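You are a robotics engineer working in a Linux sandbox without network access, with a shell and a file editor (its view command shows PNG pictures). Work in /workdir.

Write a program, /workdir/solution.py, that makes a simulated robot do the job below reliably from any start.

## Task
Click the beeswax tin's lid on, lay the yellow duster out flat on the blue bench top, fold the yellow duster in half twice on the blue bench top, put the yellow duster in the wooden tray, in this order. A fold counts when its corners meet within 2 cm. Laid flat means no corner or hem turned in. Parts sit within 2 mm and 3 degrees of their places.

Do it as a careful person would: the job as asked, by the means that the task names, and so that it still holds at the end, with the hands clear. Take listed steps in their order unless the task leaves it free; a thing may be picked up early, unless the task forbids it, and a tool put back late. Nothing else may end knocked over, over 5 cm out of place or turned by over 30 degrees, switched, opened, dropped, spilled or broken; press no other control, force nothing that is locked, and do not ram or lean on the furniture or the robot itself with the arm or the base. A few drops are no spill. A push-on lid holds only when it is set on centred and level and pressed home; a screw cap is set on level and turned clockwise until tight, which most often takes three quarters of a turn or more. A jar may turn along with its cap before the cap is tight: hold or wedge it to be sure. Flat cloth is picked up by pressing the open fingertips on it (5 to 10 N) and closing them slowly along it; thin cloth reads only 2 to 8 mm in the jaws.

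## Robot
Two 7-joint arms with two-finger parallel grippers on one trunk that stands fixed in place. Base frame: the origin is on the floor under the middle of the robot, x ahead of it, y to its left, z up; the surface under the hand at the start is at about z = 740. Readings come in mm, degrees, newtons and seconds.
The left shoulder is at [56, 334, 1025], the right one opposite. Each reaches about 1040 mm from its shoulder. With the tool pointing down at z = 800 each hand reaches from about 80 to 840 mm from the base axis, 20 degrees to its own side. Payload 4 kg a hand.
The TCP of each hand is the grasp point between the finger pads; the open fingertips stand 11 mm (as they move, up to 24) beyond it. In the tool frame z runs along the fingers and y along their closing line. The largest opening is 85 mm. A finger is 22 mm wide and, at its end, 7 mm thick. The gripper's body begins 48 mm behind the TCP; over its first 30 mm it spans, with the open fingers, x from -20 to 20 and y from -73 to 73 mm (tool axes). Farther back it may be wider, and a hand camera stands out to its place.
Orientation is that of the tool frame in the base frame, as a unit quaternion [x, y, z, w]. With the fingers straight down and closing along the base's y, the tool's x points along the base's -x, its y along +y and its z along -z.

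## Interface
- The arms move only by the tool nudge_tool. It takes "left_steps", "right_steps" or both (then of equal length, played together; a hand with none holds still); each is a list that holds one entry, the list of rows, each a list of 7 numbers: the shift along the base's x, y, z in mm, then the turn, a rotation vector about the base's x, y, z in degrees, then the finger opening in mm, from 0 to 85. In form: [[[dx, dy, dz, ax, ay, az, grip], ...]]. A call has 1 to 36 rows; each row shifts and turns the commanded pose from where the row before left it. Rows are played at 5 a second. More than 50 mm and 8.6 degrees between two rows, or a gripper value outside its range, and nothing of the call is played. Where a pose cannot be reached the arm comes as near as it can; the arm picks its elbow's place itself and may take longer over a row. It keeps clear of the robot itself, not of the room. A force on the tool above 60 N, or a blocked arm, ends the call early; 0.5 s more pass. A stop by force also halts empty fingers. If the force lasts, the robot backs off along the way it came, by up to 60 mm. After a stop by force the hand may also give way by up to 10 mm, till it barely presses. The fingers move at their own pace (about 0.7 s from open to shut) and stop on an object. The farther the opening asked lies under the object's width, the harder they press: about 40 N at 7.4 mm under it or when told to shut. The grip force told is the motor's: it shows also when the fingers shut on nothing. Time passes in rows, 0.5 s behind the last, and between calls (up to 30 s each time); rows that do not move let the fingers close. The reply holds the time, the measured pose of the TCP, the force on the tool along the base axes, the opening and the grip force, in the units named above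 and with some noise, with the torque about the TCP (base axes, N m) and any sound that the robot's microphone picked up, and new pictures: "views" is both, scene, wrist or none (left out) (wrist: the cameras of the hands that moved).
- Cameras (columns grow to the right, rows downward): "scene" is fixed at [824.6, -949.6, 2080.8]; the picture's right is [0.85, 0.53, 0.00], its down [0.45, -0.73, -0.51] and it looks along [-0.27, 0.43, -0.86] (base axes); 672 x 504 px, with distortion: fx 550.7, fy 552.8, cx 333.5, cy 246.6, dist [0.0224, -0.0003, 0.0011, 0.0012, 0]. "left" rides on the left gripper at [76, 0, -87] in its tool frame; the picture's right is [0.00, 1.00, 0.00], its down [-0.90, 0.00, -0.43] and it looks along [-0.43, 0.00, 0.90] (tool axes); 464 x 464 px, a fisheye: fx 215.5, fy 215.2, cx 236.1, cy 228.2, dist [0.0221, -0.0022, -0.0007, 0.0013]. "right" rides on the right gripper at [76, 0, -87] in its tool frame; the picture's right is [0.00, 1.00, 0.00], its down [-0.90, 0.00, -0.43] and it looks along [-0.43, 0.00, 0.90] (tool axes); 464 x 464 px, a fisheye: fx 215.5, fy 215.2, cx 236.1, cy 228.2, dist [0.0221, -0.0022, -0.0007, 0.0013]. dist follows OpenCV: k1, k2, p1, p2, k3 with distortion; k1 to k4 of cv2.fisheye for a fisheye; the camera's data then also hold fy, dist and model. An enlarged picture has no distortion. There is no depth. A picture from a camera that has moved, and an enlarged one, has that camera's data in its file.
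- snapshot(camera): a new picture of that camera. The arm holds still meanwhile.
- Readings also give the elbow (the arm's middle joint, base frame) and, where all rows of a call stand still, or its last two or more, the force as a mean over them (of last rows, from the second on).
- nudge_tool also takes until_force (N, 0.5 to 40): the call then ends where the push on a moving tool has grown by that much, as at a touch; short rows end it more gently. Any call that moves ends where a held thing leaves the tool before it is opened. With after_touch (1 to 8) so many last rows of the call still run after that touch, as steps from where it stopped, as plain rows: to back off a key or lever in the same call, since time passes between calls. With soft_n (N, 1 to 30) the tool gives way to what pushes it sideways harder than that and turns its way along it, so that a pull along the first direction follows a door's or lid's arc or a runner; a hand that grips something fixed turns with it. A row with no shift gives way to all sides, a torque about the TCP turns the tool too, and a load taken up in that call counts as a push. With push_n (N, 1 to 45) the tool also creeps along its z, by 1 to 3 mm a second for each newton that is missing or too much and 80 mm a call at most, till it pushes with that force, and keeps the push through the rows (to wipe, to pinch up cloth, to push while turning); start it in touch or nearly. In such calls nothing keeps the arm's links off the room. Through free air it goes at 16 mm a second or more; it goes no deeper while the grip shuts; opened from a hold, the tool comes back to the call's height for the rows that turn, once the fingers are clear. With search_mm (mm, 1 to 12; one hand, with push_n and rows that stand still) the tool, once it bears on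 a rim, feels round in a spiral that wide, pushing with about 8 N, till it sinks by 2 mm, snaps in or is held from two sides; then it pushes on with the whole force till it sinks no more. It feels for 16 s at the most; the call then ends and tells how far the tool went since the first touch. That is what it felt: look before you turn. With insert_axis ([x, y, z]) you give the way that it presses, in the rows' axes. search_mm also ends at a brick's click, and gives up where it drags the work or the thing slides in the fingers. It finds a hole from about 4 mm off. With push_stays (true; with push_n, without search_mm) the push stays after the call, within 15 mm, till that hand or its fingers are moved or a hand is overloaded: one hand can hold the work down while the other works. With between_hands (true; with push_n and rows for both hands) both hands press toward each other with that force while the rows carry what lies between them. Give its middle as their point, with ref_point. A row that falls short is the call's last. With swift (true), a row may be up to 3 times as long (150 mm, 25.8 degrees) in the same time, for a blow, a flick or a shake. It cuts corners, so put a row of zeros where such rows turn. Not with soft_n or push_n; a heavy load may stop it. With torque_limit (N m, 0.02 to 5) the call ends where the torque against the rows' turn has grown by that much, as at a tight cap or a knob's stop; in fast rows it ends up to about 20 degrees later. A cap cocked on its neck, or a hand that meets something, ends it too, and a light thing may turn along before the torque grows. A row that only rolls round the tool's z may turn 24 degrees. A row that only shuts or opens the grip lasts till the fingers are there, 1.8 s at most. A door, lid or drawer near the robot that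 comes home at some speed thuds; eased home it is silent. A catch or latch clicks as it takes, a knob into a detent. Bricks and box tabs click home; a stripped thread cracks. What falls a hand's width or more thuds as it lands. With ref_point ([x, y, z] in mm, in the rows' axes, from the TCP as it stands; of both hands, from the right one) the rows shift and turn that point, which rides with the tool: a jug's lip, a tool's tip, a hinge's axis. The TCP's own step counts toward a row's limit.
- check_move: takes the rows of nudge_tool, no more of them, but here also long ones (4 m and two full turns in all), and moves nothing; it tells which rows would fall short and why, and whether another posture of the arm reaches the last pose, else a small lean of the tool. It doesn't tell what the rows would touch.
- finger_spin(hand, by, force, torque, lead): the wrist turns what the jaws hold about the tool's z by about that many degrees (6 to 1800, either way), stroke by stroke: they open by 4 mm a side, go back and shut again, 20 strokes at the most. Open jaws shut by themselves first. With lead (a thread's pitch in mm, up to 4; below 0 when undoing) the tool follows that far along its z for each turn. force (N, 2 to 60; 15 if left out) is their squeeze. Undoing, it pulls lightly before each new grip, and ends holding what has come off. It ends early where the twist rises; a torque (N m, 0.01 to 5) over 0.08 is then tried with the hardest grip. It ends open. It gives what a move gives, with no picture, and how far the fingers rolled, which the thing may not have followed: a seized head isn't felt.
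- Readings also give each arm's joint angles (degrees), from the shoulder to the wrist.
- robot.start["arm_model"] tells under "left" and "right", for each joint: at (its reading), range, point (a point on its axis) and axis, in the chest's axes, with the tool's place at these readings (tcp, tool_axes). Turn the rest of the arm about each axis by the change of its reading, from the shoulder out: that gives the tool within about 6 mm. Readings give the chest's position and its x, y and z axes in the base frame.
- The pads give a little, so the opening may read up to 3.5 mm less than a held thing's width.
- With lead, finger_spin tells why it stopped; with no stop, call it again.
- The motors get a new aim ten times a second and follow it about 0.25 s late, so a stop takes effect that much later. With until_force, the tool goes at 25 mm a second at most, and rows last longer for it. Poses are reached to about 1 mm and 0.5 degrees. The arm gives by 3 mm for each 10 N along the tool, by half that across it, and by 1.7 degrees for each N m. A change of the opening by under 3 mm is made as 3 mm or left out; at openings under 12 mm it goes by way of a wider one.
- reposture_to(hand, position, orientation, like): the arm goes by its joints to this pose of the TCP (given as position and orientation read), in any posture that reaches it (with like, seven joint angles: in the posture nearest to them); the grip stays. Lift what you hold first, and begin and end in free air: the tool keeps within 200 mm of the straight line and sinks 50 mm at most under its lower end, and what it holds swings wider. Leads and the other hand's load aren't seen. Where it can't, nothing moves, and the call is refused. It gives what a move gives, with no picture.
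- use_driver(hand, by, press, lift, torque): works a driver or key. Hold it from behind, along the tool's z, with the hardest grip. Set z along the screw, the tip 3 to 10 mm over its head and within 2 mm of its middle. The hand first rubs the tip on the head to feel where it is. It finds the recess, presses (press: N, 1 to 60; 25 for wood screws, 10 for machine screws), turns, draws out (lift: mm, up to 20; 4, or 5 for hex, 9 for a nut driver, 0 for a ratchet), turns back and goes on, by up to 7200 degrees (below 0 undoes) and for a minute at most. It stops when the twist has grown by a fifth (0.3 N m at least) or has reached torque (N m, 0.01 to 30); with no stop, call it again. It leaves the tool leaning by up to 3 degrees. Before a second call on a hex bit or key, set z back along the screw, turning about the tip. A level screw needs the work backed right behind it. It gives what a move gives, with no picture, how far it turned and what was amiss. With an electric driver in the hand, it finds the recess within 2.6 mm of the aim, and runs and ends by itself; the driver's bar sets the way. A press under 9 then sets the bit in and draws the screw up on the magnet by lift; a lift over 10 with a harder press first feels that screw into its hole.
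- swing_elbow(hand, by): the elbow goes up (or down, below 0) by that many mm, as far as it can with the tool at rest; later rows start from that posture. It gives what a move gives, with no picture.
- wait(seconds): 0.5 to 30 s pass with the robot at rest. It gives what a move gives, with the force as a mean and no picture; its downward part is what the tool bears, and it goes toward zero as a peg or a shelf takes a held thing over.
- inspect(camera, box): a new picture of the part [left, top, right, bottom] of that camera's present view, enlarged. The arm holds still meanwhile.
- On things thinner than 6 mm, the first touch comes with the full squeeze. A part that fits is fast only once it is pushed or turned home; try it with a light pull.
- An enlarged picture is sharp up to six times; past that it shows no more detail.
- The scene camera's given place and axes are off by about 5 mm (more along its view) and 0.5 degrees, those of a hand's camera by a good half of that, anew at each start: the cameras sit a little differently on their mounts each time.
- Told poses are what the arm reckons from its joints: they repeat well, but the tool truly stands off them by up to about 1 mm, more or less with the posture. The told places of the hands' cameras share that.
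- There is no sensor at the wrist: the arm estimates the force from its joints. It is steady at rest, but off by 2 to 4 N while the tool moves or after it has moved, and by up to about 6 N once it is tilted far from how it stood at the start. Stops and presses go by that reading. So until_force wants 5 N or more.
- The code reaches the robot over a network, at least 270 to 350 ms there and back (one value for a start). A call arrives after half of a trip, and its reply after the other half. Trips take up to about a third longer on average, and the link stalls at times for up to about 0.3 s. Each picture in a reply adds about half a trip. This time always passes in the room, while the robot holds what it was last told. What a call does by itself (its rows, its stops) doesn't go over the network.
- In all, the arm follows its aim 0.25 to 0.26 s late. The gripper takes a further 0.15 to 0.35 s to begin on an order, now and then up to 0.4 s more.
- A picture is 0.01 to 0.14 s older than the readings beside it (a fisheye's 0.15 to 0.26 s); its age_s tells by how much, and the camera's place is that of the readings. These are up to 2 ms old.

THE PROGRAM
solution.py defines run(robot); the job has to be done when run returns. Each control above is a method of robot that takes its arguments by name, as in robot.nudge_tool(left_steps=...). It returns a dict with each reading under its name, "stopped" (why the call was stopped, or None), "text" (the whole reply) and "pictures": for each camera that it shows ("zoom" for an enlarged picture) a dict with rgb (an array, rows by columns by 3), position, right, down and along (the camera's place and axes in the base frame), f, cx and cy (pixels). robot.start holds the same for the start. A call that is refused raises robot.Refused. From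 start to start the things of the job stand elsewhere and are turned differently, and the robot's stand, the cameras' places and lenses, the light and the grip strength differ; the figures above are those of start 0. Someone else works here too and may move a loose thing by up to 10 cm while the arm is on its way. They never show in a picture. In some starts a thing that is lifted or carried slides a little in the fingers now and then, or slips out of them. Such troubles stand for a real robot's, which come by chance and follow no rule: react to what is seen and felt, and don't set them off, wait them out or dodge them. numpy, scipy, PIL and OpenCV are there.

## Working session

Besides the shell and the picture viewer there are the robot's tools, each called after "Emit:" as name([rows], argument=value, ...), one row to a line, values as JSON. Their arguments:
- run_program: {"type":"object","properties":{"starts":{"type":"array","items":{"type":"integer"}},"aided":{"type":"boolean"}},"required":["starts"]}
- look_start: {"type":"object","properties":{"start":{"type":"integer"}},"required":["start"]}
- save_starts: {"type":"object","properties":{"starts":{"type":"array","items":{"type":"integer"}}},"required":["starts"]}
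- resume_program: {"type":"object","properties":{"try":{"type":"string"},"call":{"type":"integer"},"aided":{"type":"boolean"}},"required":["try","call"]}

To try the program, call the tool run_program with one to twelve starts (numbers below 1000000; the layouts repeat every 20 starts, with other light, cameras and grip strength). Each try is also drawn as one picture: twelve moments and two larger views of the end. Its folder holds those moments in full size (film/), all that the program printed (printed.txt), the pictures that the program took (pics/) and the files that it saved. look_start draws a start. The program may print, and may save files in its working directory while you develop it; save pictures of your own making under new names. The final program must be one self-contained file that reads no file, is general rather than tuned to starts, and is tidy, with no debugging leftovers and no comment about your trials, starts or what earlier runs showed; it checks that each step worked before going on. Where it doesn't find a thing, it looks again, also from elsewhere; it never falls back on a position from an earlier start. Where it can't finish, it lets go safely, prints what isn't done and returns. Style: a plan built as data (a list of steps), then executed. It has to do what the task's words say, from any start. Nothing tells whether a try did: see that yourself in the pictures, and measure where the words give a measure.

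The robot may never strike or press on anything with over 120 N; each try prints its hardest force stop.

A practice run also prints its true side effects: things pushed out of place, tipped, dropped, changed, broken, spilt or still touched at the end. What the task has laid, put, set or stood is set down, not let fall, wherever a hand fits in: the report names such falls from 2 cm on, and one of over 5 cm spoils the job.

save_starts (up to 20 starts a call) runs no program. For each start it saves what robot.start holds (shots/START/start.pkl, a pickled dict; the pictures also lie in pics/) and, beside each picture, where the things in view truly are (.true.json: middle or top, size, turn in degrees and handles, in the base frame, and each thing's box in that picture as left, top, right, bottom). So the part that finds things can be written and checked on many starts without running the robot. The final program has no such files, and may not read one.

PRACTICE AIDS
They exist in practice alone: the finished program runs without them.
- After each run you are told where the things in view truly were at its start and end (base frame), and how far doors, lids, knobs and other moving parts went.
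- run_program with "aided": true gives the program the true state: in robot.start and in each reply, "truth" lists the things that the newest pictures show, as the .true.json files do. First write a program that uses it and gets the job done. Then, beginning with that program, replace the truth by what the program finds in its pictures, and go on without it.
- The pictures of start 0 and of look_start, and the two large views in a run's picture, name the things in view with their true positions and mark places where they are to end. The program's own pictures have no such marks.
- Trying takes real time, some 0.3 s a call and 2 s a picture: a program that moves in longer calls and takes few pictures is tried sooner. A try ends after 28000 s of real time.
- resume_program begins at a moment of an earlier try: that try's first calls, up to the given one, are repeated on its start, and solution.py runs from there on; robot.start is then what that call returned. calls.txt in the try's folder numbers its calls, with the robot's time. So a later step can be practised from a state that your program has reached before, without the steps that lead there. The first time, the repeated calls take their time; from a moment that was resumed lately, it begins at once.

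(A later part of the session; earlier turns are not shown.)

```bash
cd /workdir/dev; cat core.py; cat xp2.py
```

```text
"""Close the beeswax tin, lay the duster flat, fold it twice and put it in the tray.

Lengths are in mm and angles in degrees, in the robot's base frame.
"""
import contextlib
import functools
import itertools
from collections import namedtuple

import cv2
import numpy as np
from scipy import ndimage
from scipy.spatial.transform import Rotation

HANDS = ("left", "right")
SIDE = {"left": 1, "right": -1}
SHOULDER = {"left": np.array([60.0, 330.0, 1025.0]), "right": np.array([60.0, -330.0, 1025.0])}
UP = np.array([0.0, 0.0, 1.0])
FINGER = 23.0           # from the TCP to the ends of the shut fingers
WRIST = 333.0           # from there back to the wrist
REACH = (275.0, 705.0)  # comfortable distances of the wrist from its shoulder
CAMERA = 76.0           # how far a hand's camera stands out from the fingers' axis
CAMERA_BACK = 110.0     # how far it sits behind the fingertips
HAND_WIDTH = 196.0      # the room that a hand needs there
BENCH = 740.0           # height of the bench top
BENCH_DEPTH = 570.0     # how far back from its front edge it may be used
LID, TIN, SHUT_TIN = 11.0, 28.0, 30.0    # heights of the lid, the tin, and both together
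TRAY, TRAY_RIM = 240.0, 30.0             # the tray's width and height
DUSTER = 330.0                           # length of the duster's side
HEM_TINT = np.array([0.82, 0.35, 0.88])  # colour of its hem, as shares of its yellow
LANDING = 14.0          # height of the fingertips when they let go of a fold
PRESS = 7.5             # newtons on the fingertips while they pinch


class Setback(Exception):
    """An attempt went wrong in a way that a fresh look and another try may mend."""


# ---------------------------------------------------------------- geometry

def norm(v):
    return np.linalg.norm(v, axis=-1)


def unit(v):
    return np.asarray(v, float) / max(norm(v), 1e-9)


def heading(angle):
    return np.array([np.cos(np.radians(angle)), np.sin(np.radians(angle))])


def azimuth(v):
    return float(np.degrees(np.arctan2(v[1], v[0])))


def wrap(angle):
    return (angle + 180.0) % 360.0 - 180.0


def across(v):
    """The vector turned a quarter turn to the left."""
    return np.array([-v[1], v[0]])


def above(xy, height):
    return np.array([xy[0], xy[1], BENCH + height])


def other(hand):
    return HANDS[1 - HANDS.index(hand)]


class Pose(namedtuple("Pose", "tip yaw lean")):
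    """A hand's pose: where its fingertips are, the azimuth of its camera's side,
    and the level vector (in degrees) by which its fingers lean off straight down."""

    def rotation(self):
        tilt = Rotation.from_rotvec([self.lean[1], -self.lean[0], 0.0], degrees=True)
        return tilt * Rotation.from_euler("xz", [180.0, self.yaw], degrees=True)

    def behind(self, by):
        return self.tip - self.rotation().apply([0.0, 0.0, by])

    def tcp(self):
        return self.behind(FINGER)

    def shifted(self, by):
        return Pose(self.tip + by, self.yaw, self.lean)

    def towards(self, other, share):
        return Pose(*(a + (b - a) * share for a, b in zip(self, other)))


def outward(hand, point):
    """Azimuth from the shoulder to a point; the wrist's roll is centred with the camera on this side."""
    return azimuth(point[:2] - SHOULDER[hand][:2])


def overreach(hand, tip, lean):
    angle = np.radians(norm(lean))
    wrist = tip - WRIST * np.r_[np.sin(angle) * unit(lean), -np.cos(angle)]
    distance = norm(wrist - SHOULDER[hand])
    return max(distance - REACH[1], REACH[0] - distance, 0.0)


def free_pose(hand, tip, yaw, aside=(0.0, 0.0)):
    """The most upright pose that reaches a point with ease, leaning along the arm and by `aside`."""
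    way = heading(outward(hand, tip))
    least = (tip[2] - 1030.0) / 4.5
    leans = [way * angle + aside for angle in sorted(np.arange(least if least > 0 else -25.0, 66.0), key=abs)]
    return Pose(tip, yaw, min(leans, key=lambda lean: overreach(hand, tip, lean)))


def level_poses(hand, tip, yaw):
    """Poses that reach a point with both fingertips equally high, the most upright first."""
    leans = [heading(yaw) * angle for angle in sorted(range(-34, 35, 2), key=abs)]
    return [Pose(tip + UP * 0.19 * norm(lean), yaw, lean) for lean in leans if overreach(hand, tip, lean) == 0]


def apart(first, second):
    """Whether two hands have room for each other's cameras, side by side or one over the other."""
    staggered = abs(norm(first.lean) - norm(second.lean)) >= 30
    return norm(first.behind(CAMERA_BACK) - second.behind(CAMERA_BACK)) >= HAND_WIDTH - 48 * staggered


def side_by_side(choices):
    """The most upright poses, one from each hand's list, that keep the hands apart; or None."""
    fitting = [poses for poses in itertools.product(*choices.values()) if len(poses) == 1 or apart(*poses)]
    return dict(zip(choices, min(fitting, key=lambda poses: sum(pose.lean @ pose.lean for pose in poses)))) if fitting else None


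def splay(reach):
    """The lean that keeps a hand clear of the other, when it is so far from the middle between them."""
    return np.degrees(np.arcsin(max(HAND_WIDTH / 2 + 2 - reach, 0.0) / CAMERA_BACK))


def yaw_for(hand, point, closing, then=0.0):
    """The yaw that closes the jaws along a direction and leaves room to turn on by `then`."""
    centre = outward(hand, point) - then / 2
    return centre + (azimuth(closing) - centre) % 180.0 - 90.0


def parked(hand):
    tip = np.array([400.0, 480.0 * SIDE[hand], 1030.0])
    return Pose(tip, outward(hand, tip), np.zeros(2))


def look_pose(hand, place, height, turns=(0, 50, -50, 90, -90)):
    """A pose from which the hand's camera sees a place from above, clear of the fingers."""
    way = heading(outward(hand, place))
    poses = []
    for lean, turn in itertools.product(range(0, 46, 3), turns):
        pose = Pose(above(place - way * height * np.tan(np.radians(lean)), height), azimuth(way) + turn, way * lean)
        pose = pose.shifted(np.r_[-CAMERA * heading(pose.yaw), 0.0])
        poses.append((overreach(hand, pose.tip, pose.lean) + 0.01 * lean + 0.0001 * abs(turn), pose))
    return min(poses, key=lambda entry: entry[0])[1]


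# ---------------------------------------------------------------- moving

class Arms:
    """The robot's two arms, moved through lists of poses."""

    def __init__(self, robot):
        self.robot = robot
        self.state = dict(robot.start)
        self.opening = {hand: 85.0 for hand in HANDS}
        self.sounds = ""

    def call(self, control, **arguments):
        reply = getattr(self.robot, control)(**arguments)
        self.state.update(reply)
        self.sounds += "".join(line for line in reply["text"].splitlines() if "heard" in line)
        return reply

    def gap(self, hand):
        return self.state[hand + "_finger_gap"]

    def squeeze(self, hand):
        return self.state[hand + "_grip_force"]

    def pose(self, hand):
        rotation = Rotation.from_quat(self.state[hand + "_orientation"])
        along = rotation.apply(UP)
        tip = np.array(self.state[hand + "_position"]) + FINGER * along
        lean = unit(along[:2]) * np.degrees(np.arccos(np.clip(-along[2], -1, 1)))
        yaw = azimuth((rotation * Pose(tip, 0.0, lean).rotation().inv()).apply([1.0, 0.0, 0.0]))
        centre = outward(hand, tip)
        return Pose(tip, centre + wrap(yaw - centre), lean)

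    def rows(self, paths, speed, turn, tilting=8.0):
        """Rows that lead each hand through its poses, the hands keeping in step."""
        now = {hand: self.pose(hand) for hand in paths}
        rows = {hand: [] for hand in paths}
        legs = [dict(zip(paths, poses)) for poses in zip(*paths.values())]
        for leg, pace in zip(legs, np.broadcast_to(speed, len(legs))):
            count = 1
            for hand, goal in leg.items():
                tilt = norm(goal.lean - now[hand].lean)
                swing = np.hypot(goal.yaw - now[hand].yaw, tilt)
                count = max(count, 5 * norm(goal.tip - now[hand].tip) / pace, swing / turn, tilt / tilting)
            shares = np.linspace(0, 1, int(np.ceil(count)) + 1)
            for hand, goal in leg.items():
                poses = [now[hand].towards(goal, share) for share in shares]
                for a, b in zip(poses, poses[1:]):
                    spin = (b.rotation() * a.rotation().inv()).as_rotvec(degrees=True)
                    rows[hand].append([*(b.tcp() - a.tcp()), *spin, self.opening[hand]])
                now[hand] = goal
        return rows

    @staticmethod
    def steps(rows, part=slice(None)):
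        return {hand + "_steps": [np.round(own[part], 3).tolist()] for hand, own in rows.items()}

    def play(self, rows, **options):
        every = np.concatenate(list(rows.values()))
        if norm(every[:, :3]).max() > 49.5 or norm(every[:, 3:6]).max() > 8.5:
            options["swift"] = True
        for first in range(0, len(every) // len(rows), 36):
            reply = self.call("nudge_tool", **self.steps(rows, slice(first, first + 36)), **options)
            if reply["stopped"]:
                break
        return reply

    def miss(self, goals):
        return max(norm(self.pose(hand).tip - goal.tip) for hand, goal in goals.items())

    def move(self, paths, speed=200.0, turn=8.0):
        """Move through free air; a move that is cut short is a setback."""
        goals = {hand: path[-1] for hand, path in paths.items()}
        reply = self.play(self.rows(paths, speed, turn))
        if not reply["stopped"] and self.miss(goals) > 8:
            reply = self.play(self.rows({hand: [goal] for hand, goal in goals.items()}, 100.0, turn))
        if reply["stopped"] or self.miss(goals) > 25:
            raise Setback(reply["stopped"] or "an arm fell short of its goal")

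    def lower(self, poses, force=8.0):
        """Go slowly to poses, ending early at a touch."""
        self.play(self.rows({hand: [pose] for hand, pose in poses.items()}, 25.0, 8.0), until_force=force)

    def lift(self, hands, by=80.0):
        now = {hand: self.pose(hand) for hand in hands}
        self.move({hand: [pose.shifted(UP * min(by, 30)), free_pose(hand, pose.tip + UP * by, pose.yaw, pose.lean)]
                   for hand, pose in now.items()})

    def height(self, hand):
        return self.pose(hand).tip[2] - BENCH

    def can_move(self, paths):
        reply = self.call("check_move", **self.steps(self.rows(paths, 2000.0, 60.0, 60.0)))
        return "short" not in reply["text"]

    def stay(self, hands, count=1, opening=None, **options):
        """Rows that stand still, to press or to work the fingers."""
        if opening is not None:
            self.opening.update(dict.fromkeys(hands, opening))
        return self.play({hand: [[0.0] * 6 + [self.opening[hand]]] * count for hand in hands}, **options)


# ---------------------------------------------------------------- seeing

def project(picture, points):
    """Pixel coordinates of points in the base frame."""
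    axes = np.array([picture["right"], picture["down"], picture["along"]])
    local = (points - np.asarray(picture["position"])) @ axes.T
    k = picture.get("dist")
    if picture.get("model") == "fisheye":
        radius = norm(local[..., :2]) + 1e-9
        angle = np.arctan2(radius, local[..., 2])
        scale = angle * np.polyval([k[3], k[2], k[1], k[0], 1.0], angle ** 2) / radius
    else:
        scale = 1.0 / np.maximum(local[..., 2], 1e-3)
        if picture.get("model") == "radial":
            scale = scale * np.polyval([k[1], k[0], 1.0], (norm(local[..., :2]) * scale) ** 2)
    focal = [picture["f"], picture.get("fy", picture["f"])]
    return local[..., :2] * scale[..., None] * focal + [picture["cx"], picture["cy"]]


def side(L,x,y,tag):
    st=L.station; st.opening['left']=85.
    p=Pose(np.array([x,y+50,768.]),90.,np.array([0,-48.]))
    st.move({'left':[Pose(st.pose('left').tip+UP*40,st.pose('left').yaw,st.pose('left').lean),p.shifted(UP*70),p]},300,16)
    peek(L,x,y,tag)
def peek(L,x,y,tag):
    st=L.station
    pic=st.snapshot('left'); z=st.enlarge('left',pic,np.array([[x-70,y,740],[x+50,y,740],[x,y,790.]]))
    SPY[1]+=1; cv2.imwrite(f"{LAST['n'][:4]}_s{SPY[1]:02d}_{tag}.jpg",z['rgb'][::-1,::-1,::-1]); log('   PEEK',tag); cloth()
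def away(L): L.station.move({'left':[L.station.pose('left').shifted(np.array([0,30,120.])),parked('left')]},300,16)
def tip(L,c,far=32):
    st=L.station; st.opening.update({h:st.gap(h)+24 for h in c.bites}); st.stay(c.bites)
    now={h:st.pose(h) for h in c.bites}
    st.move({h:[p.shifted(np.r_[c.ahead*8,6]),p.shifted(np.r_[c.ahead*far,10]),p.shifted(np.r_[c.ahead*far,80])] for h,p in now.items()},[60,80,200])
def run(robot):
    st=Station(robot); L=Laundry(st)
    SCENE.append(st.call('snapshot',camera='scene')['pictures']['scene'])
    st.bench=Bench([st.snapshot(h) for h in HANDS]); st.bench.tin=np.array([493.,283.]); log('front',st.bench.front)
    st.camera_error={'left':np.array([1.7,-.6,0])}
    L.place=np.array([545.,0]); D=L.look()
    SPY[0]=True
    c=L.first_possible(first_folds(D,st.bench)); L.pinch(c,D); L.follow(c.route); tip(L,c); spy(L,'end')
    L.place=c.goal; D=L.look()
    c=L.first_possible(second_folds(D,st.bench)); L.pinch(c,D); L.follow(c.route)
    P=st.pose('right'); x,y=P.tip[0],P.tip[1]+95
    side(L,x,y,'held')
    st.stay(['right'],1,st.gap('right')+24); st.lift(['right'],70); peek(L,x,y,'free'); spy(L,'free')
    st.opening['right']=56.
    g=P.shifted(np.array([25,0,-2.5]))
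    st.move({'right':[g.shifted(UP*60),g]},[200,60]); peek(L,x,y,'down')
    st.opening['right']=0.
    st.play({'right':[[-25*s,0,2.5*s,0,0,0,0] for s in (.35,.35,.2,.08,.02,0)]}); peek(L,x,y,'shut'); away(L)
    tray=Tray(np.array([493.,-460]),-1,1)
    k=tray_carry(Bite(P.tip[:2],heading(180),56.),tray,st.bench); LAST['carry']=k
    dy=P.yaw-k.poses['right'].yaw; log('dyaw',dy)
    k.route=[{'right':Pose(r['right'].tip,r['right'].yaw+dy,r['right'].lean)} for r in k.route]
    L.follow(k.route); tip(L,k); spy(L,'end')
    L.tray=tray; L.look_in_tray()
```

```bash
cd /workdir/dev; cat job.py
```

```text
# ---------------------------------------------------------------- the robot at its bench

class Station(Arms):
    """The arms with their cameras, and what these have seen of the bench."""

    def __init__(self, robot):
        super().__init__(robot)
        self.bench = None
        self.camera_error = {}

    def corrected(self, hand, picture):
        error = self.pose(hand).rotation().apply(self.camera_error.get(hand, np.zeros(3)))
        return dict(picture, position=picture["position"] - error)

    def snapshot(self, hand):
        return self.corrected(hand, self.call("snapshot", camera=hand)["pictures"][hand])

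    def enlarge(self, hand, picture, points):
        pixels = project(picture, points)
        middle, half = (pixels.max(axis=0) + pixels.min(axis=0)) / 2, np.ptp(pixels, axis=0).max() / 2 + 2
        box = np.clip([*(middle - half), *(middle + half)], 0, len(picture["rgb"]) - 1)
        return self.corrected(hand, self.call("inspect", camera=hand, box=[int(edge) for edge in box])["pictures"]["zoom"])

    def view_from(self, hand, pose):
        """A picture from a pose, with the other hand out of the way."""
        self.move({hand: [pose], other(hand): [parked(other(hand))]}, 300, 16)
        return self.snapshot(hand)

    def overview(self, hand, place):
        self.opening[hand] = 85.0
        picture = self.view_from(hand, look_pose(hand, place, 300.0))
        self.bench.update(picture)
        return picture

    def survey(self, _):
        """Bring both arms to a posture with room for the wrists, and map the bench."""
        for hand, y in (("left", 380.0), ("right", -300.0)):
            pose = Pose(np.array([350.0, y, 1010.0]), 0.0, np.zeros(2))
            self.call("reposture_to", hand=hand, position=pose.tcp().tolist(),
                      orientation=pose.rotation().as_quat().tolist(), like=[0, 10, 0, 100, 0, 70, 0])
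        self.bench = Bench([self.snapshot(hand) for hand in HANDS])
        self.overview("right", self.bench.spot(280, 0))

    def calibrate(self, hand, place, height, locate):
        """Find how a camera sits on its mount: its error turns with the hand, while a thing stays put."""
        if hand in self.camera_error:
            return
        axes, places = [], []
        for turn in (85, 0, -85):
            places.append(locate(self.view_from(hand, look_pose(hand, place, height, [turn]))))
            axes.append(np.c_[np.eye(2), self.pose(hand).rotation().as_matrix()[:2, :2]])
        solution = np.linalg.lstsq(np.vstack(axes), np.ravel(places), rcond=None)[0]
        if abs(np.vstack(axes) @ solution - np.ravel(places)).max() > 1.5:
            raise Setback("something moved while the camera was being checked")
        self.camera_error[hand] = np.r_[solution[2:], 0.0]

    def make_safe(self):
        """Set down whatever is held, on the bench, and lift the open hands."""
        holding = [hand for hand in HANDS if self.opening[hand] < self.gap(hand) - 1.5]
        if holding and max(self.height(hand) for hand in holding) > 20:
            now = {hand: self.pose(hand) for hand in holding}
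            middle = np.mean([pose.tip[:2] for pose in now.values()], axis=0)
            spots = middle + np.mgrid[-400:401:20, -400:401:20].reshape(2, -1).T
            spot = min(spots, key=lambda spot: norm(spot - middle) + 20 * sum(
                max(70 - self.bench.clearance(pose.tip[:2] + spot - middle), 0) for pose in now.values()))
            now = {hand: pose.shifted(np.r_[spot - middle, max(BENCH + 45 - pose.tip[2], 0)]) for hand, pose in now.items()}
            self.play(self.rows({hand: [pose] for hand, pose in now.items()}, 120.0, 8.0))
            self.lower({hand: free_pose(hand, above(pose.tip, 0), pose.yaw) for hand, pose in now.items()})
        for hand in holding:
            self.stay([hand], 1, min(self.gap(hand) + 25, 85.0))
        low = [hand for hand in HANDS if self.height(hand) < 120]
        if low:
            self.lift(low, 110)


class Tin:
    """The beeswax tin and its lid; the left hand's work."""

    HAND = "left"

    def __init__(self, station):
        self.station = station
        self.shut = False

    def look(self):
        """The places of the tin and the lid, unless the tin is shut."""
        station, found = self.station, {}
        for back, aside in ((140, 330), (200, 160), (140, 470), (330, 330), (200, -100)):
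            if self.shut or len(found) == 2:
                return found
            spot = station.bench.spot(back, aside)
            for disc in find_discs(station.overview(self.HAND, spot), station.bench, spot, (LID + TIN) / 2, 420.0):
                found.setdefault("lid" if disc.lettered else "tin", disc.place)
        return found

    def middle(self, picture, near, height):
        box = [above(near + heading(angle) * 38, height) for angle in range(0, 360, 45)]
        return disc_middle(self.station.enlarge(self.HAND, picture, np.array(box)), near, height)

    def pick_out(self, picture, near, height, lettered):
        for disc in find_discs(picture, self.station.bench, near, height, 160.0):
            if disc.lettered == lettered:
                return disc.place
        raise Setback("the tin or its lid is not where it was seen")

    def sight(self, place, height, lettered):
        """The exact middle of the lid or the tin, seen from close above, and the picture."""
        for _ in range(4):
            picture = self.station.view_from(self.HAND, look_pose(self.HAND, place, height + 15))
            place, aimed = self.pick_out(picture, place, height, lettered), place
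            if norm(place - aimed) < 5:
                return self.middle(picture, place, height), picture
        raise Setback("the tin or its lid does not stay put")

    def upright(self, place, height):
        return Pose(above(place, height), self.station.pose(self.HAND).yaw, np.zeros(2))

    def seat(self, picture):
        """Where the lid seems to sit in the jaws, in the hand's own axes."""
        pose = self.station.pose(self.HAND)
        offset = self.middle(picture, pose.tip[:2], pose.tip[2] - BENCH + LID + 1) - pose.tip[:2]
        return pose.rotation().inv().apply(np.r_[offset, 0.0])

    def take_lid(self, place, top):
        station, hand = self.station, self.HAND
        station.opening[hand] = 78.0
        station.move({hand: [self.upright(place, top + 15)]})
        station.lower({hand: self.upright(place, top - LID - 1)})
        if station.height(hand) > top - LID + 1:
            raise Setback("the fingers met something on their way to the lid")
        station.stay([hand], 2, 50.0)
        if not 55 < station.gap(hand) < 64:
            raise Setback("the jaws missed the lid")

    def set_lid(self, place):
        station, hand = self.station, self.HAND
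        station.sounds = ""
        station.move({hand: [self.upright(place, TIN + 14)]})
        station.move({hand: [self.upright(place, TIN + 7)]}, 60)
        station.lower({hand: self.upright(place, TIN - 14)}, 6.0)
        station.stay([hand], 8, push_n=20)
        station.stay([hand], 1, 74.0)
        station.lift([hand], 35)

    def press_home(self, place):
        """Press the lid's middle with the shut fingertips; returns how high its top then is."""
        station, hand = self.station, self.HAND
        station.opening[hand] = 0.0
        station.move({hand: [self.upright(station.pose(hand).tip, 52), self.upright(place, 52)]}, 60)
        station.lower({hand: self.upright(place, SHUT_TIN - 5)}, 6.0)
        station.stay([hand], 10, push_n=36)
        top = station.height(hand)
        station.lift([hand], 35)
        station.opening[hand] = 85.0
        return top

    def close(self, found):
        station, hand = self.station, self.HAND
        if "lid" not in found:
            raise Setback("the lid is nowhere to be seen")
        if "tin" in found:
            station.calibrate(hand, found["lid"], 120.0, lambda picture: self.middle(
                picture, self.pick_out(picture, found["lid"], LID, True), LID))
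            self.take_lid(self.sight(found["lid"], LID, True)[0], LID)
            seat = self.seat(station.snapshot(hand))
            station.lift([hand], 40)
            tin, picture = self.sight(found["tin"], TIN, False)
            if norm(self.seat(picture) - seat) > 4 or station.gap(hand) < 55:
                raise Setback("the lid slid in the jaws")
            self.set_lid(tin)
            found["lid"] = tin
        lid = self.sight(found["lid"], SHUT_TIN + 4, True)[0]
        top = self.press_home(lid)
        if -2 < top - SHUT_TIN < (1.8 if "snap" in station.sounds else 0.9):
            self.shut, station.bench.tin = True, lid
        elif top > SHUT_TIN:
            self.take_lid(self.sight(lid, top, True)[0], top)
            station.lift([hand], 15)
            raise Setback("the lid did not go home")


class Laundry:
    """The duster, from its heap to the tray."""

    def __init__(self, station):
        self.station = station
        self.place = None       # where the duster was last seen or laid
        self.seen = None        # how it looked, as long as it has not been touched since
        self.tray = None
        self.used = []          # places where it has just been held
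        self.shares = []        # how open it was before each move towards flat
        self.chance = np.random.default_rng(0)

    # -------- looking

    def search(self):
        bench = self.station.bench
        spots = [bench.spot(back, aside) for back, aside in ((150, 0), (330, 0), (200, -330), (200, 330))]
        for spot in spots if self.place is None else [self.place] + spots:
            hand = "left" if spot[1] > -240 else "right"
            picture = self.station.overview(hand, spot)
            with contextlib.suppress(Setback):
                return hand, spot, picture, Duster(TopView([picture], spot - 450, spot + 450, 2.0), bench)
        raise Setback("the duster is nowhere to be seen")

    def look(self):
        """The duster as it lies now, seen from straight above."""
        station = self.station
        if self.seen is not None:
            return self.seen
        for _ in range(3):
            hand, spot, picture, rough = self.search()
            self.place = (rough.outline.min(axis=0) + rough.outline.max(axis=0)) / 2
            if norm(self.place - spot) < 80:
                break
        count = 1 if np.ptp(rough.outline, axis=0).max() < 260 else 4
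        spots = rough.view.points[rough.view.grown(rough.mask, 16)]
        sector = (np.degrees(np.arctan2(*(spots - self.place).T[::-1])) - station.pose(hand).yaw) % 360 * count // 360
        pictures = [station.enlarge(hand, picture, np.c_[part, np.full(len(part), BENCH)])
                    for part in (spots[sector == index] for index in range(count)) if len(part) > 50]
        self.seen = Duster(TopView([picture] + pictures, spots.min(axis=0) - 35, spots.max(axis=0) + 35), station.bench)
        return self.seen

    def has_moved(self, duster, hand):
        """Whether a hand that hovers over the duster sees it lie otherwise than it was seen."""
        before = duster.view
        now = TopView([self.station.snapshot(hand)], before.low, before.points[-1, -1] + before.step / 2, before.step)
        near = now.seen & (norm(now.points - now.eye[:2]) < 170)
        gone = now.blue & before.grown(duster.mask, -12)
        come = now.yellow & before.blue & ~before.grown(duster.mask, 30)
        return (near & (gone | come)).sum() * now.step ** 2 > 500

    def find_tray(self):
        station = self.station
        self.seen = None
        spots = [station.bench.spot(back, aside) for back, aside in ((150, -390), (250, -300), (150, -480))]
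        for spot in spots if self.tray is None else [self.tray.centre] + spots:
            tray = find_tray(station.overview("right", spot), spot)
            if tray.match > 0.55:
                self.tray = tray
                return tray
        raise Setback("the tray is nowhere to be seen")

    def look_in_tray(self):
        """None if the folded duster lies in the tray; otherwise the duster as it lies."""
        if self.tray is not None and self.seen is None:
            picture = self.station.overview("right", self.tray.centre)
            tray = find_tray(picture, self.tray.centre)
            view = TopView([picture], tray.centre - 250, tray.centre + 250, 2.0, 15.0)
            cloth = view.points[largest(view.grown(view.grown(view.yellow, -6), 6))] - tray.centre
            if tray.match > 0.45 and 0.18 < len(cloth) * view.step ** 2 / DUSTER ** 2 < 0.36:
                if max(abs(cloth @ heading(tray.yaw + turn)).max() for turn in (0, 90)) < TRAY / 2 - 3:
                    return None
        return self.look()

    # -------- handling

    def first_possible(self, carries):
        for carry in itertools.islice(filter(None, carries), 14):
            route = [{hand: pose.shifted(UP * 90) for hand, pose in carry.poses.items()}, carry.poses, *carry.route]
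            if self.station.can_move({hand: [poses.get(hand, parked(hand)) for poses in route] for hand in HANDS}):
                return carry
        raise Setback("the hands cannot get at the duster")

    def press_on(self, carry, duster=None):
        """Bring the open fingertips down on the duster; if it is given, make sure that it still lies as seen."""
        station, poses = self.station, carry.poses
        station.opening.update({hand: bite.opening for hand, bite in carry.bites.items()})
        paths = {hand: [poses[hand].shifted(UP * by) if hand in poses else parked(hand) for by in (90, 36)] for hand in HANDS}
        self.seen = None
        station.move(paths, [300, 200], 16)
        if duster is not None and any(self.has_moved(duster, hand) for hand in poses):
            raise Setback("the duster has been moved")
        station.lower(poses, 10.0)
        station.stay(poses, 5, push_n=PRESS)
        if max(station.height(hand) for hand in poses) > 20:
            raise Setback("something hard lies under the fingers")

    def pinch(self, carry, duster=None, thickest=26.0):
        """Press the open fingertips on the cloth and close them along it."""
        station, bites = self.station, carry.bites
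        self.press_on(carry, duster)
        station.opening.update(dict.fromkeys(bites, 0.0))
        station.play({hand: [[*(bite.way * bite.opening * bite.lead * share), 0.1 * sway, 0, 0, 0, 0]
                             for share, sway in ((0.35, 1), (0.35, -1), (0.2, 1), (0.08, -1), (0.02, 1), (0, -1))]
                      for hand, bite in bites.items()}, push_n=PRESS)
        if max(station.gap(hand) for hand in bites) > 20:
            station.stay(bites, 4, push_n=PRESS)
        if min(station.squeeze(hand) for hand in bites) < 9:
            station.stay(bites, 4, push_n=2)
        weak = [hand for hand in bites if station.squeeze(hand) < 7 and station.gap(hand) < 4]
        if weak:
            station.stay(weak, 1, 4.0, push_n=3)
            station.stay(weak, 1, 0.0, push_n=3)
        if not all(1.0 < station.gap(hand) < thickest for hand in bites):
            self.smooth_out(carry, 0.0)
            raise Setback("the pinch did not take the cloth well")

    def follow(self, route):
        """Carry cloth along a route. If a hand loses its hold, the rest is set down without leaving the bench."""
        station, lead = self.station, next(iter(route[0]))
        for _ in range(5):
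            corners = [station.pose(lead).tip] + [poses[lead].tip for poses in route]
            reply = station.play(station.rows({hand: [poses[hand] for poses in route] for hand in route[0]}, 180.0, 12.0))
            if "left the tool" not in (reply["stopped"] or ""):
                break
            here = station.pose(lead).tip
            route = route[np.argmin([norm(here - a) + norm(here - b) - norm(a - b) for a, b in zip(corners, corners[1:])]):]
            if min(station.gap(hand) for hand in route[0]) < 1.0:
                route = [poses for poses in route[:-1] if poses[lead].tip[0] > station.bench.front + 40] + route[-1:]
        if reply["stopped"]:
            raise Setback(reply["stopped"])

    def smooth_out(self, carry, draw):
        """Open the fingers along the bench and draw them on a little, which smooths the pinched ridge out."""
        station, bites = self.station, carry.bites
        station.stay(bites, 3, push_n=5)
        station.opening.update({hand: bite.opening for hand, bite in bites.items()})
        now = {hand: station.pose(hand) for hand in bites}
        middle = np.mean([pose.tip[:2] for pose in now.values()], axis=0)
        shifts = {hand: unit(pose.tip[:2] - middle) * draw / 6 - carry.way(hand, pose) * (bites[hand].opening * bites[hand].lead + draw)
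                  for hand, pose in now.items()}
        station.play({hand: [[*(shift * share), 0.1 * sway, 0, 0, 0, bites[hand].opening]
                             for share, sway in ((0.25, 1), (0.2, -1), (0.15, 1), (0.15, -1), (0.15, 1), (0.1, -1))]
                      for hand, shift in shifts.items()}, push_n=5)
        station.lift(bites)

    def tip_over(self, carry, rise):
        """Open the fingers just over the bench, and tip the ridge that stood between them forward."""
        station = self.station
        station.opening.update({hand: station.gap(hand) + 28 for hand in carry.bites})
        station.stay(carry.bites)
        ahead = {hand: station.pose(hand).shifted(np.r_[carry.ahead * 45, rise]) for hand in carry.bites}
        station.move({hand: [pose, free_pose(hand, pose.tip + UP * 80, pose.yaw, pose.lean)] for hand, pose in ahead.items()},
                     [80, 200])

    # -------- the steps

    def spread(self, duster):
        """One move towards a flat duster. The longer it has not opened further, the more the choice is varied."""
        bench = self.station.bench
        self.shares.append(duster.area / DUSTER ** 2)
        gains = np.diff(np.maximum.accumulate(self.shares), prepend=0) > 0.03
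        stale = len(gains) - 1 - np.flatnonzero(gains)[-1]
        hems = sorted(((promise + 12 * stale * self.chance.normal(), carry) for promise, carry in hem_carries(duster, bench)),
                      key=lambda entry: -entry[0])
        hems = [carry for promise, carry in hems if promise > 110 + 20 * stale * (self.shares[-1] < 0.75)]
        hidden = self.shares[-1] > 0.4 and duster.inner_hem.sum() < 250
        tips = itertools.islice(filter(None, tip_carries(duster, bench, self.used, hidden)), 6)
        carry = self.first_possible(itertools.chain(hems[:5], tips, middle_carries(duster, bench)))
        self.used += [bite.point for bite in carry.bites.values()]
        self.pinch(carry)
        self.place, self.used = carry.goal, [pose.tip[:2] for pose in carry.route[-1].values()]
        self.follow(carry.route)
        if carry.over:
            self.tip_over(carry, 0.0)
        else:
            self.smooth_out(carry, 28.0)

    def fold(self, duster, carries, thickest):
        self.shares.clear()
        carry = self.first_possible(carries(duster, self.station.bench))
        self.pinch(carry, duster, thickest)
        self.place = carry.goal
        self.follow(carry.route)
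        self.tip_over(carry, 6.0)

    def put_away(self, duster):
        tray = self.find_tray()
        carry = self.first_possible([tray_carry(duster, tray)])
        self.pinch(carry, duster)
        self.follow(carry.route[:3])
        now = find_tray(self.station.snapshot("right"), tray.centre)
        if now.match > 0.35 and norm(now.centre - tray.centre) > 15:
            self.tray, carry = now, tray_carry(duster, now)
        self.place = carry.goal
        self.follow(carry.route[2:])
        self.smooth_out(carry, 4.0)


# ---------------------------------------------------------------- the plan

Step = namedtuple("Step", "goal look done ready act tries")


def make_plan(station):
    """Each step looks; if it is done the next follows, if it cannot begin the one before is taken up again."""
    tin, laundry = Tin(station), Laundry(station)

    def always(_):
        return True

    return [
        Step("find the bench", lambda: station.bench, bool, always, station.survey, 3),
        Step("click the tin's lid on", tin.look, lambda _: tin.shut, always, tin.close, 8),
        Step("lay the duster out flat", laundry.look, Duster.lies_flat, always, laundry.spread, 30),
        Step("fold the duster in half", laundry.look, Duster.folded_once, Duster.lies_flat,
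             lambda duster: laundry.fold(duster, first_folds, 8.0), 8),
        Step("fold the duster in half again", laundry.look, Duster.folded_twice, Duster.folded_once,
             lambda duster: laundry.fold(duster, second_folds, 16.0), 8),
        Step("put the duster in the tray", laundry.look_in_tray, lambda duster: duster is None, Duster.folded_twice,
             laundry.put_away, 6),
    ]


def run(robot):
    station = Station(robot)
    plan = make_plan(station)
    tries = [0] * len(plan)
    index = 0
    while index < len(plan):
        step = plan[index]
        try:
            sight = step.look()
            if step.done(sight):
                index += 1
            elif not step.ready(sight):
                index -= 1
            elif tries[index] >= step.tries:
                break
            else:
                step.act(sight)
                tries[index] += 1
        except (Setback, robot.Refused) as trouble:
            print(f"{step.goal}: {trouble}")
            tries[index] += 1
            with contextlib.suppress(Setback, robot.Refused):
                station.make_safe()
            if tries[index] > step.tries:
                break
    with contextlib.suppress(Setback, robot.Refused):
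        station.move({hand: [parked(hand)] for hand in HANDS})
    print("Not done: " + "; ".join(step.goal for step in plan[index:]) if plan[index:] else "Done.")
```

```bash
cd /workdir/dev; cat plan.py; cat dbg.py draw.py
```

```text
# ---------------------------------------------------------------- planning the duster's moves

class Bite(namedtuple("Bite", "point way opening lead", defaults=[50.0, 0.5])):
    """A pinch whose jaws shut along `way` and meet at `point`. With a lead of 0 both fingers sweep alike;
    with 0.5 the hand goes along, so that the inner finger rests and only the outer one sweeps."""

    def middle(self):
        return self.point - self.way * self.opening * self.lead

    def span(self, beyond=0.0, count=6):
        return self.middle() + np.outer(np.linspace(-1, 1, count), self.way * (self.opening / 2 + beyond))


class Carry:
    """One or two bites and the way that they go. On the way they turn by `turn`; two hands end
    side by side, with the jaws shutting along x: `width` apart, or else just as they began."""

    def __init__(self, bites, turn, width=None):
        self.bites, self.turn = bites, turn
        self.origin = np.mean([bite.point for bite in bites.values()], axis=0)
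        self.offsets = {hand: bite.point - self.origin for hand, bite in bites.items()}
        self.width = width
        self.turns = {hand: turn + ((90 - azimuth(bite.way) - turn) % 180 - 90) * (len(bites) > 1)
                      for hand, bite in bites.items()}
        self.poses = side_by_side({hand: level_poses(hand, above(bite.middle(), 4 - 0.0014 * bite.opening ** 2),
                                                     yaw_for(hand, bite.middle(), bite.way, self.turns[hand]))
                                   for hand, bite in bites.items()})
        self.route = []     # the hands' poses, one dict after the other
        self.goal = None    # where the duster's middle will be
        self.ahead = None   # the direction of the last drag
        self.over = False   # whether the pinched ridge is to tip over forward, instead of being smoothed out

    def way(self, hand, pose):
        """The direction of a hand's bite once the hand has turned to a pose."""
        return heading(azimuth(self.bites[hand].way) + pose.yaw - self.poses[hand].yaw)

    def places(self, middle, height, share):
        for hand, offset in self.offsets.items():
            reach, way, tilt = norm(offset), heading(azimuth(offset) + self.turn * share), self.poses[hand].lean @ unit(offset)
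            if self.width:
                reach += (self.width / 2 - reach) * share
                tilt = -splay(reach)
            centre = outward(hand, middle + way * reach)
            yaw = np.clip(self.poses[hand].yaw + self.turns[hand] * share, centre - 140, centre + 140)
            yield hand, above(middle + way * reach, height + 0.19 * abs(tilt)), yaw, way * tilt

    def go(self, middle, height, share=1.0, lean=(0.0, 0.0)):
        """Add a point to the route, with a share of the turn made."""
        self.route.append({hand: free_pose(hand, tip, yaw, aside + lean)
                           for hand, tip, yaw, aside in self.places(middle, height, share)})

    def rise(self, start, heights):
        """Lift the cloth off the bench, and only then take it aside and turn it."""
        for height, share in zip(heights, (0.0, 0.1, 0.55, 1.0)):
            self.go(self.origin + (start - self.origin) * share, height, share)

    def comb(self, bench, y, hanging):
        """Dip the hanging cloth behind the bench's front edge and pull it up over it,
        which strokes its lower corners out straight."""
        for back, height in ((-32, hanging + 40), (-32, max(hanging - 100, 55)), (22, max(hanging - 110, 48))):
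            self.go(np.array([bench.front + back, y]), height, lean=(-18.0, 0.0))

    def land(self, end, ahead, over):
        """End the drag. A ridge that is to be smoothed out comes down backwards, so that its free end spreads."""
        self.ahead, self.over = ahead, over
        if over:
            self.go(end - ahead * 20, 32)
            self.go(end, LANDING)
            return self
        last = side_by_side({hand: level_poses(hand, above(tip, 0), yaw) for hand, tip, yaw, _ in self.places(end, 0.0, 1.0)})
        if last is None:
            return None
        for along, height in ((10, 52), (-12, 10), (0, 4)):
            self.route.append({hand: pose.shifted(np.r_[ahead * along, height]) for hand, pose in last.items()})
        return self


def lay_places(bench, travel, length, width, lead, farthest=740.0):
    """End points for a drag along `travel`, each with the cost of the strip of bench that it covers."""
    ends = np.mgrid[330:800:10, -420:421:10].reshape(2, -1).T.astype(float)
    back, side = (a.ravel() for a in np.meshgrid(np.linspace(-lead, length - lead, 13), np.linspace(-0.5, 0.5, 9)))
    way = heading(travel)
    spots = ends[:, None] - np.outer(back, way) + np.outer(side * width, across(way))
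    x, y = spots[..., 0], abs(spots[..., 1] + 20)
    room = bench.room(spots)
    cramped = np.maximum(45 - room, 0) ** 2 + 4000 * (room < 6) + 2 * np.maximum(28 - bench.inside(spots), 0) ** 2
    remote = 0.01 * np.maximum(y - 170, 0) ** 2 + 0.1 * np.maximum(np.maximum(x - farthest, 350 - x), 0) ** 2
    return ends, (cramped + remote).mean(axis=1) + 0.25 * cramped.max(axis=1)


def hem_carry(bench, bites, width):
    """Both hands hang the duster up by one hem and drag it down flat, towards the robot or away; or None."""
    carry = Carry(bites, wrap(90 - azimuth(bites["left"].point - bites["right"].point)), width)
    if abs(carry.turn) > 110 or carry.poses is None:
        return None
    travel = 180 * (abs(wrap(azimuth(bites["left"].way + bites["right"].way) + carry.turn)) < 90)
    ends, costs = lay_places(bench, travel, DUSTER, DUSTER, 85)
    way, hanging = heading(travel), 290 + (DUSTER - 40 - width) * 0.35
    if travel == 0:
        end = ends[np.argmin(costs + 1e4 * (ends[:, 0] > min(690, bench.front + 455)))]
        carry.rise(np.array([bench.front + 100, end[1]]), (60, 230, hanging + 60, hanging + 60))
        carry.comb(bench, end[1], 290)
    else:
        lengths = np.minimum(min(bench.front + BENCH_DEPTH - 40, 880) - ends[:, 0], 480)
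        best = np.argmin(costs + 0.2 * (480 - lengths) + 1e4 * (lengths < 380))
        end = ends[best]
        carry.rise(end - way * lengths[best], (60, 230, hanging + 60, hanging + 45))
        carry.go(end - way * 285, 260)
    carry.go(end - way * 60, 65)
    carry.goal = end - way * 110
    return carry.land(end, way, False)


def hem_carries(duster, bench):
    """Ways to spread the duster from two bites on one hem, each with how promising it is."""
    for hem in duster.hems():
        along = np.r_[0, np.cumsum(norm(np.diff(hem.points, axis=0)))]
        choices = []
        for index in range(4, len(along) - 4):
            way = across(unit(hem.points[index + 4] - hem.points[index - 4]))
            bite = Bite(hem.points[index] + way * 57, way)
            if min(along[index], along[-1] - along[index]) > 19 and bench.clearance(bite.span(4)).min() > 15:
                at_corner = np.dot(hem.cornered, [along[index] < 40, along[-1] - along[index] < 40])
                choices.append((along[index], 70 * at_corner - duster.doubt(bite), bite))
        pairs = [(b[0] - a[0] + a[1] + b[1], a, b) for a, b in itertools.combinations(choices, 2)
                 if min(b[0] - a[0], norm(a[2].point - b[2].point)) > 112 and a[2].way @ b[2].way > 0.4]
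        if pairs:
            promise, first, second = max(pairs, key=lambda pair: pair[0])
            hidden = max(DUSTER - 6 - along[-1], 0) if all(hem.cornered) and along[-1] > 285 else 0
            for bites in ((first[2], second[2]), (second[2], first[2])):
                carry = hem_carry(bench, dict(zip(HANDS, bites)), second[0] - first[0] + hidden - 3)
                if carry:
                    yield promise - 0.2 * abs(carry.turn) + 15 * carry.ahead[0], carry


def tip_carry(bench, hand, bite, over):
    """One hand hangs the duster up by one point and draws it out long on the bench, or None."""
    options = []
    for travel in range(0, 360, 15):
        ends, costs = lay_places(bench, travel, 470, 220, 75)
        starts = ends - heading(travel) * 480
        far = norm(starts - SHOULDER[hand][:2])
        fits = ((far > 340) & (far < 850) & (norm(ends - SHOULDER[hand][:2]) < 740)
                & (starts[:, 0] > max(bench.front, 300)) & (starts[:, 0] < bench.front + BENCH_DEPTH - 20))
        turn = wrap(travel + 180 * (not over) - azimuth(bite.way))
        costs = costs + 120 * heading(travel)[0] ** 2 + 2 * max(abs(turn) - 110, 0) + 1e4 * ~fits
        options.append((costs.min(), heading(travel), turn, ends[np.argmin(costs)]))
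    _, way, turn, end = min(options, key=lambda option: option[0])
    carry = Carry({hand: bite}, turn)
    if carry.poses is None:
        return None
    carry.rise(end - way * 480, (80, 300, 450, 480))
    carry.go(end - way * 50, 60)
    carry.goal = end - way * 170
    return carry.land(end, way, over)


def tip_carries(duster, bench, avoid, over):
    """Ways to draw the duster out by a corner or by a point that sticks out, the most promising first."""
    tips = duster.tips()
    tips += [(point, heading(legs.mean()), True) for point, legs in duster.hem_corners
             if norm(duster.outline - point).min() > 12]
    choices = []
    for (point, inward, is_corner), swing in itertools.product(tips, (0, 40, -40, 80, -80)):
        way = heading(azimuth(inward) + swing)
        bite = Bite(point + inward * 36 + way * 25, way)
        if bench.clearance(bite.span(4)).min() > 15:
            used = sum(norm(point - place) < 70 for place in avoid)
            choices.append((0.7 * norm(point - duster.centre) + 90 * is_corner - 0.5 * duster.doubt(bite)
                            - 110 * used - 0.7 * abs(swing), bite))
    for _, bite in sorted(choices, key=lambda choice: -choice[0]):
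        for hand in sorted(HANDS, key=lambda hand: -SIDE[hand] * bite.point[1]):
            yield tip_carry(bench, hand, bite, over)


def middle_carries(duster, bench):
    """Ways to draw the duster out by its middle, for when no corner or tip will serve."""
    middle = duster.view.points[ndimage.maximum_position(duster.view.depth(duster.mask))]
    for hand in sorted(HANDS, key=lambda hand: -SIDE[hand] * middle[1]):
        yield tip_carry(bench, hand, Bite(middle, heading(outward(hand, middle) + 90), 50.0, 0.0), False)


def fold_carries(duster, bench, ends, insets):
    """Ways to lay two opposite edges on each other: the hands pinch the line between them near its ends,
    hang both halves from it and draw them down one on the other."""
    way = unit(ends[0].inward - ends[1].inward)
    first, last = duster.chord((ends[0].middle + ends[1].middle) / 2, across(way))
    hemmed = [duster.hemmed[np.argmin(norm(duster.outline - end))] for end in (first, last)]
    points = first + across(way) * insets[int(hemmed[0])], last - across(way) * insets[int(hemmed[1])]
    for left, right in sorted((points, points[::-1]), key=lambda pair: (pair[1] - pair[0]) @ [-0.3, 1.0]):
        carry = Carry({"left": Bite(left, way, 78.0, 0.0), "right": Bite(right, way, 78.0, 0.0)},
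                      wrap(90 - azimuth(left - right)))
        if abs(carry.turn) < 125 and carry.poses:
            yield fold_route(bench, carry, norm(last - first))


def fold_route(bench, carry, width):
    ends, costs = lay_places(bench, 0, DUSTER / 2 + 40, width, 55, 600.0)
    lanes = np.linspace(ends * [0, 1] + [bench.front + 20, 0], ends, 6)
    blocked = sum(np.maximum(25 - bench.room(lanes + [0, side * width]), 0).sum(axis=0) for side in (-0.5, -0.4, 0.4, 0.5))
    end = ends[np.argmin(costs + blocked + 0.02 * norm(ends - [500, -60]))]
    carry.rise(np.array([bench.front + 80, end[1]]), (100, 175, 180, 180))
    carry.comb(bench, end[1], 135)
    carry.goal = end - [50, 0]
    return carry.land(end, heading(0), True)


def first_folds(duster, bench):
    edges = duster.edges()
    for ends in sorted((edges[0::2], edges[1::2]), key=lambda ends: -abs(ends[0].inward[0])):
        yield from fold_carries(duster, bench, ends, (24, 24))


def second_folds(duster, bench):
    """The same for the folded duster, which is narrow enough for the right hand alone."""
    edges = duster.edges()
    ends = min(edges[0::2], edges[1::2], key=lambda ends: ends[0].length + ends[1].length)
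    way = unit(ends[0].inward - ends[1].inward)
    middle = duster.chord((ends[0].middle + ends[1].middle) / 2, across(way)).mean(axis=0)
    for turn in sorted((wrap(-azimuth(way)), wrap(-azimuth(-way))), key=abs):
        carry = Carry({"right": Bite(middle, way, 78.0, 0.0)}, turn)
        if carry.poses:
            yield fold_route(bench, carry, DUSTER / 2)


def tray_carry(bite, tray, bench):
    """The right hand takes the ridge that its last pinch left and draws the duster in over the tray's front rim; or None."""
    way = heading(tray.yaw)
    carry = Carry({"right": bite}, wrap(azimuth(-way) - azimuth(bite.way)))
    if carry.poses is None:
        return None
    rim = tray.centre - way * TRAY / 2
    start, end = rim - way * (max(rim[0] - bench.front, 0) + 32), tray.centre + way * 48
    carry.go(bite.point + bite.way * 15, 100, 0)
    carry.go(bite.point + bite.way * 70, 205, 0)
    for point, height in ((start, 215), (start, 105), (rim + way * 22, 92)):
        carry.go(point, height, lean=way * -18.0)
    carry.go(end - way * 20, 42)
    carry.go(end, LANDING + 5)
    carry.goal, carry.ahead, carry.over = tray.centre, way, True
    return carry




# ======== development only
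import os, pickle, time, inspect as _insp, traceback
np.set_printoptions(precision=1, suppress=True, linewidth=200)
LOG=open('log.txt','w'); TRUTH={}; COUNT=[0,0]; LAST={}
def log(*a): print(*a,file=LOG,flush=True)
def cloth():
    t=TRUTH.get('yellow duster')
    if t and 'own_corners' in t:
        c=np.array(t['own_corners']); d=[int(round(norm(c[i]-c[j]))) for i,j in ((0,1),(1,2),(2,3),(3,0),(0,2),(1,3))]
        log('   cloth',c.astype(int).tolist(),'top',t['top_z'],'open',t['lies_open'],'DIST',d)
_call=Arms.call
def _logged(self,control,**kw):
    for t in self.state.get('truth') or []: TRUTH.setdefault(t['name'],t)
    who=next((f.function for f in _insp.stack(0)[1:] if f.function not in ('call','play','move','stay','can_move','lower','lift','<lambda>','<listcomp>','<dictcomp>')),'')
    COUNT[1]+=1
    rep=_call(self,control,**kw); L=self.state
    for t in rep.get('truth') or []: TRUTH[t['name']]=t
    if control=='check_move': log('   check:',' | '.join(l[:200] for l in rep['text'].split('\n') if not l.startswith(('left_','right_','chest','time'))))
    elif control in ('snapshot','inspect'): LAST[control]=next(iter(rep['pictures'].values()))
    else:
        log(f"[{who}] t={L['time']} #{COUNT[1]} real={time.time()%10000:.0f}",*[f"{h[0]}:{L[h+'_position']} F{L[h+'_force']} T{L[h+'_ft_torque']} g{L[h+'_finger_gap']}/{L[h+'_grip_force']}" for h in HANDS],*[np.round(L[h+'_joint angles']).astype(int) for h in HANDS])
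        for l in rep.get('text','').split('\n'):
            if not l.startswith(('left_','right_','chest','time')) and l.strip() and 'allow a turn' not in l: log('     >',l[:260])
    return rep
Arms.call=_logged
def frame(im,size=560):
    k=min(1,size/max(im.shape[:2])); im=cv2.resize(im,None,fx=k,fy=k); o=np.zeros((size,size,3),np.uint8); o[:im.shape[0],:im.shape[1]]=im; return o
def hook(cls,name,after=None,before=None):
    f=getattr(cls,name)
    def g(self,*a,**k):
        if before:
            try: before(self,*a,**k)
            except Exception: log(traceback.format_exc())
        r=f(self,*a,**k)
        if after:
            try: after(self,r,*a,**k)
            except Exception: log(traceback.format_exc())
        return r
    setattr(cls,name,g)
_tv=TopView.__init__
def _tvi(self,pictures,*a,**k): _tv(self,pictures,*a,**k); self._src=(pictures,a,k)
TopView.__init__=_tvi
def _look(self,D):
    if D is LAST.get('D'): return
    LAST['D']=D; c=D.corners(); COUNT[0]+=1; LAST['n']=f'x{COUNT[0]:03d}_look'
    log('   SEEN %s #%d area %.2f hemmed %.2f flaps %s flat %d once %d twice %d'%(LAST['n'],COUNT[1],D.area/DUSTER**2,D.hemmed.mean(),[int(norm(a-b)) for a,b in D.flaps()],D.lies_flat(),D.folded_once(),D.folded_twice()),norm(c-np.roll(c,1,0)),c.ravel()); cloth()
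    b=self.station.bench
    pickle.dump((D.view._src,dict(front=b.front,ends=b.ends,tin=b.tin,bare=b.bare,distances=b.distances),dict(TRUTH)),open(LAST['n']+'.pkl','wb'))
    cv2.imwrite(LAST['n']+'.png',frame(draw(D))[...,::-1])
hook(Laundry,'look',_look)
def _carry(self,c,_):
    log('   CARRY over',c.over,'turn %.0f width %.0f'%(c.turn,c.width or 0),*[f'{h} bite {b.point} az {azimuth(b.way):.0f} yaw {c.poses[h].yaw:.0f} lean {c.poses[h].lean} -> {c.route[-1][h].tip} yaw {c.route[-1][h].yaw:.0f};' for h,b in c.bites.items()])
    cv2.imwrite(LAST['n']+'.png',frame(draw(LAST['D'],[(b.span()[0],b.span()[-1]) for b in c.bites.values()]))[...,::-1])
    LAST['carry']=c
hook(Laundry,'first_possible',_carry)
SPY=[False,0]
def spy(L,tag):
    if not SPY[0]: return
    st=L.station; c=LAST['carry']; m=np.mean([st.pose(h).tip for h in c.bites],axis=0); m[2]=(m[2]+BENCH)/2
    u=project(st.robot.start['pictures']['scene'] if 'scene' in st.robot.start['pictures'] else SCENE[0],m); w=75 if max(norm(o) for o in c.offsets.values())>100 else 55
    box=[int(v) for v in np.clip([u[0]-w,u[1]-w*.75,u[0]+w,u[1]+w*.75],0,[671,503,671,503])]
    im=st.call('inspect',camera='scene',box=box)['pictures']['zoom']['rgb']; SPY[1]+=1
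    cv2.imwrite(f"{LAST['n'][:4]}_s{SPY[1]:02d}_{tag}.jpg",im[...,::-1]); log('   SPY',tag); cloth()
SCENE=[]
hook(Laundry,'pinch',lambda s,r,*a: spy(s,'pinch'))
_follow=Laundry.follow
def follow(self,route):
    if not SPY[0] or len(route)<6: _follow(self,route); return spy(self,'part')
    cuts=[0,len(route)] if len(route)==9 else [0,3,4,len(route)]
    for a,b in zip(cuts,cuts[1:]): _follow(self,route[a:b]); spy(self,f'way{b}')
Laundry.follow=follow
for name in ('fold','put_away'):
    hook(Laundry,name,lambda s,r,*a: (spy(s,'end'),SPY.__setitem__(0,False)),lambda s,*a: SPY.__setitem__(0,True))
hook(Laundry,'spread',None,lambda s,*a: SPY.__setitem__(0,False))
hook(Laundry,'has_moved',lambda s,r,*a: log('   MOVED?',r))
hook(Laundry,'find_tray',lambda s,r: log('   TRAY',r,TRUTH.get('duster tray')))
hook(Laundry,'look_in_tray',lambda s,r: (log('   IN TRAY',r is None),cloth()))
def tt(n): return (TRUTH.get(n) or {}).get('centre'),(TRUTH.get(n) or {}).get('tilt')
hook(Tin,'look',lambda s,r: log('   TINLOOK',r,'true',tt('beeswax tin'),tt('beeswax lid')))
hook(Tin,'sight',lambda s,r,p,h,l: log('   SIGHT lettered',l,r[0],'true',tt('beeswax lid' if l else 'beeswax tin')))
hook(Tin,'seat',lambda s,r,p: log('   SEAT',r))
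hook(Tin,'press_home',lambda s,r,p: log('   TOP',r))
hook(Station,'calibrate',lambda s,r,h,*a: log('   CALIB',h,s.camera_error.get(h)))
hook(Station,'survey',lambda s,r,_: log('   BENCH',s.bench.front,s.bench.ends,TRUTH.get('blue bench top')))
hook(Station,'make_safe',None,lambda s: log('   SETBACK',traceback.format_exc().strip().split('\n')[-1]))
def draw(D,marks=()):
    v=D.view; im=v.rgb.copy(); px=lambda p:tuple(int(a) for a in np.round((np.asarray(p)[:2]-v.low)/v.step))
    im[D.seams&~D.red]=(255,0,255)
    for h in D.hems():
        r=h.points; n=np.array([across(unit(b-a)) for a,b in zip(r[:-1],r[1:])])*-6
        cv2.polylines(im,[np.array([px(p) for p in r[1:]+n])],False,(255,255,255),2)
    for p,l in D.hem_corners: cv2.line(im,px(p),px(p-heading(l.mean())*20),(0,255,0),3)
    for p,q in marks: cv2.line(im,px(p),px(q),(0,0,0),2); cv2.circle(im,px(q),5,(0,0,0),2)
    im=np.ascontiguousarray(im.transpose(1,0,2)[::-1,::-1])
    c=D.corners(); cv2.putText(im,f'{D.area/DUSTER**2:.2f} {D.hemmed.mean():.2f} {D.lies_flat():d}{D.folded_once():d}{D.folded_twice():d} '+' '.join(f'{a:.0f}' for a in norm(c-np.roll(c,1,0))),(5,im.shape[0]-8),0,0.7,(255,255,255),2)
    return im
```

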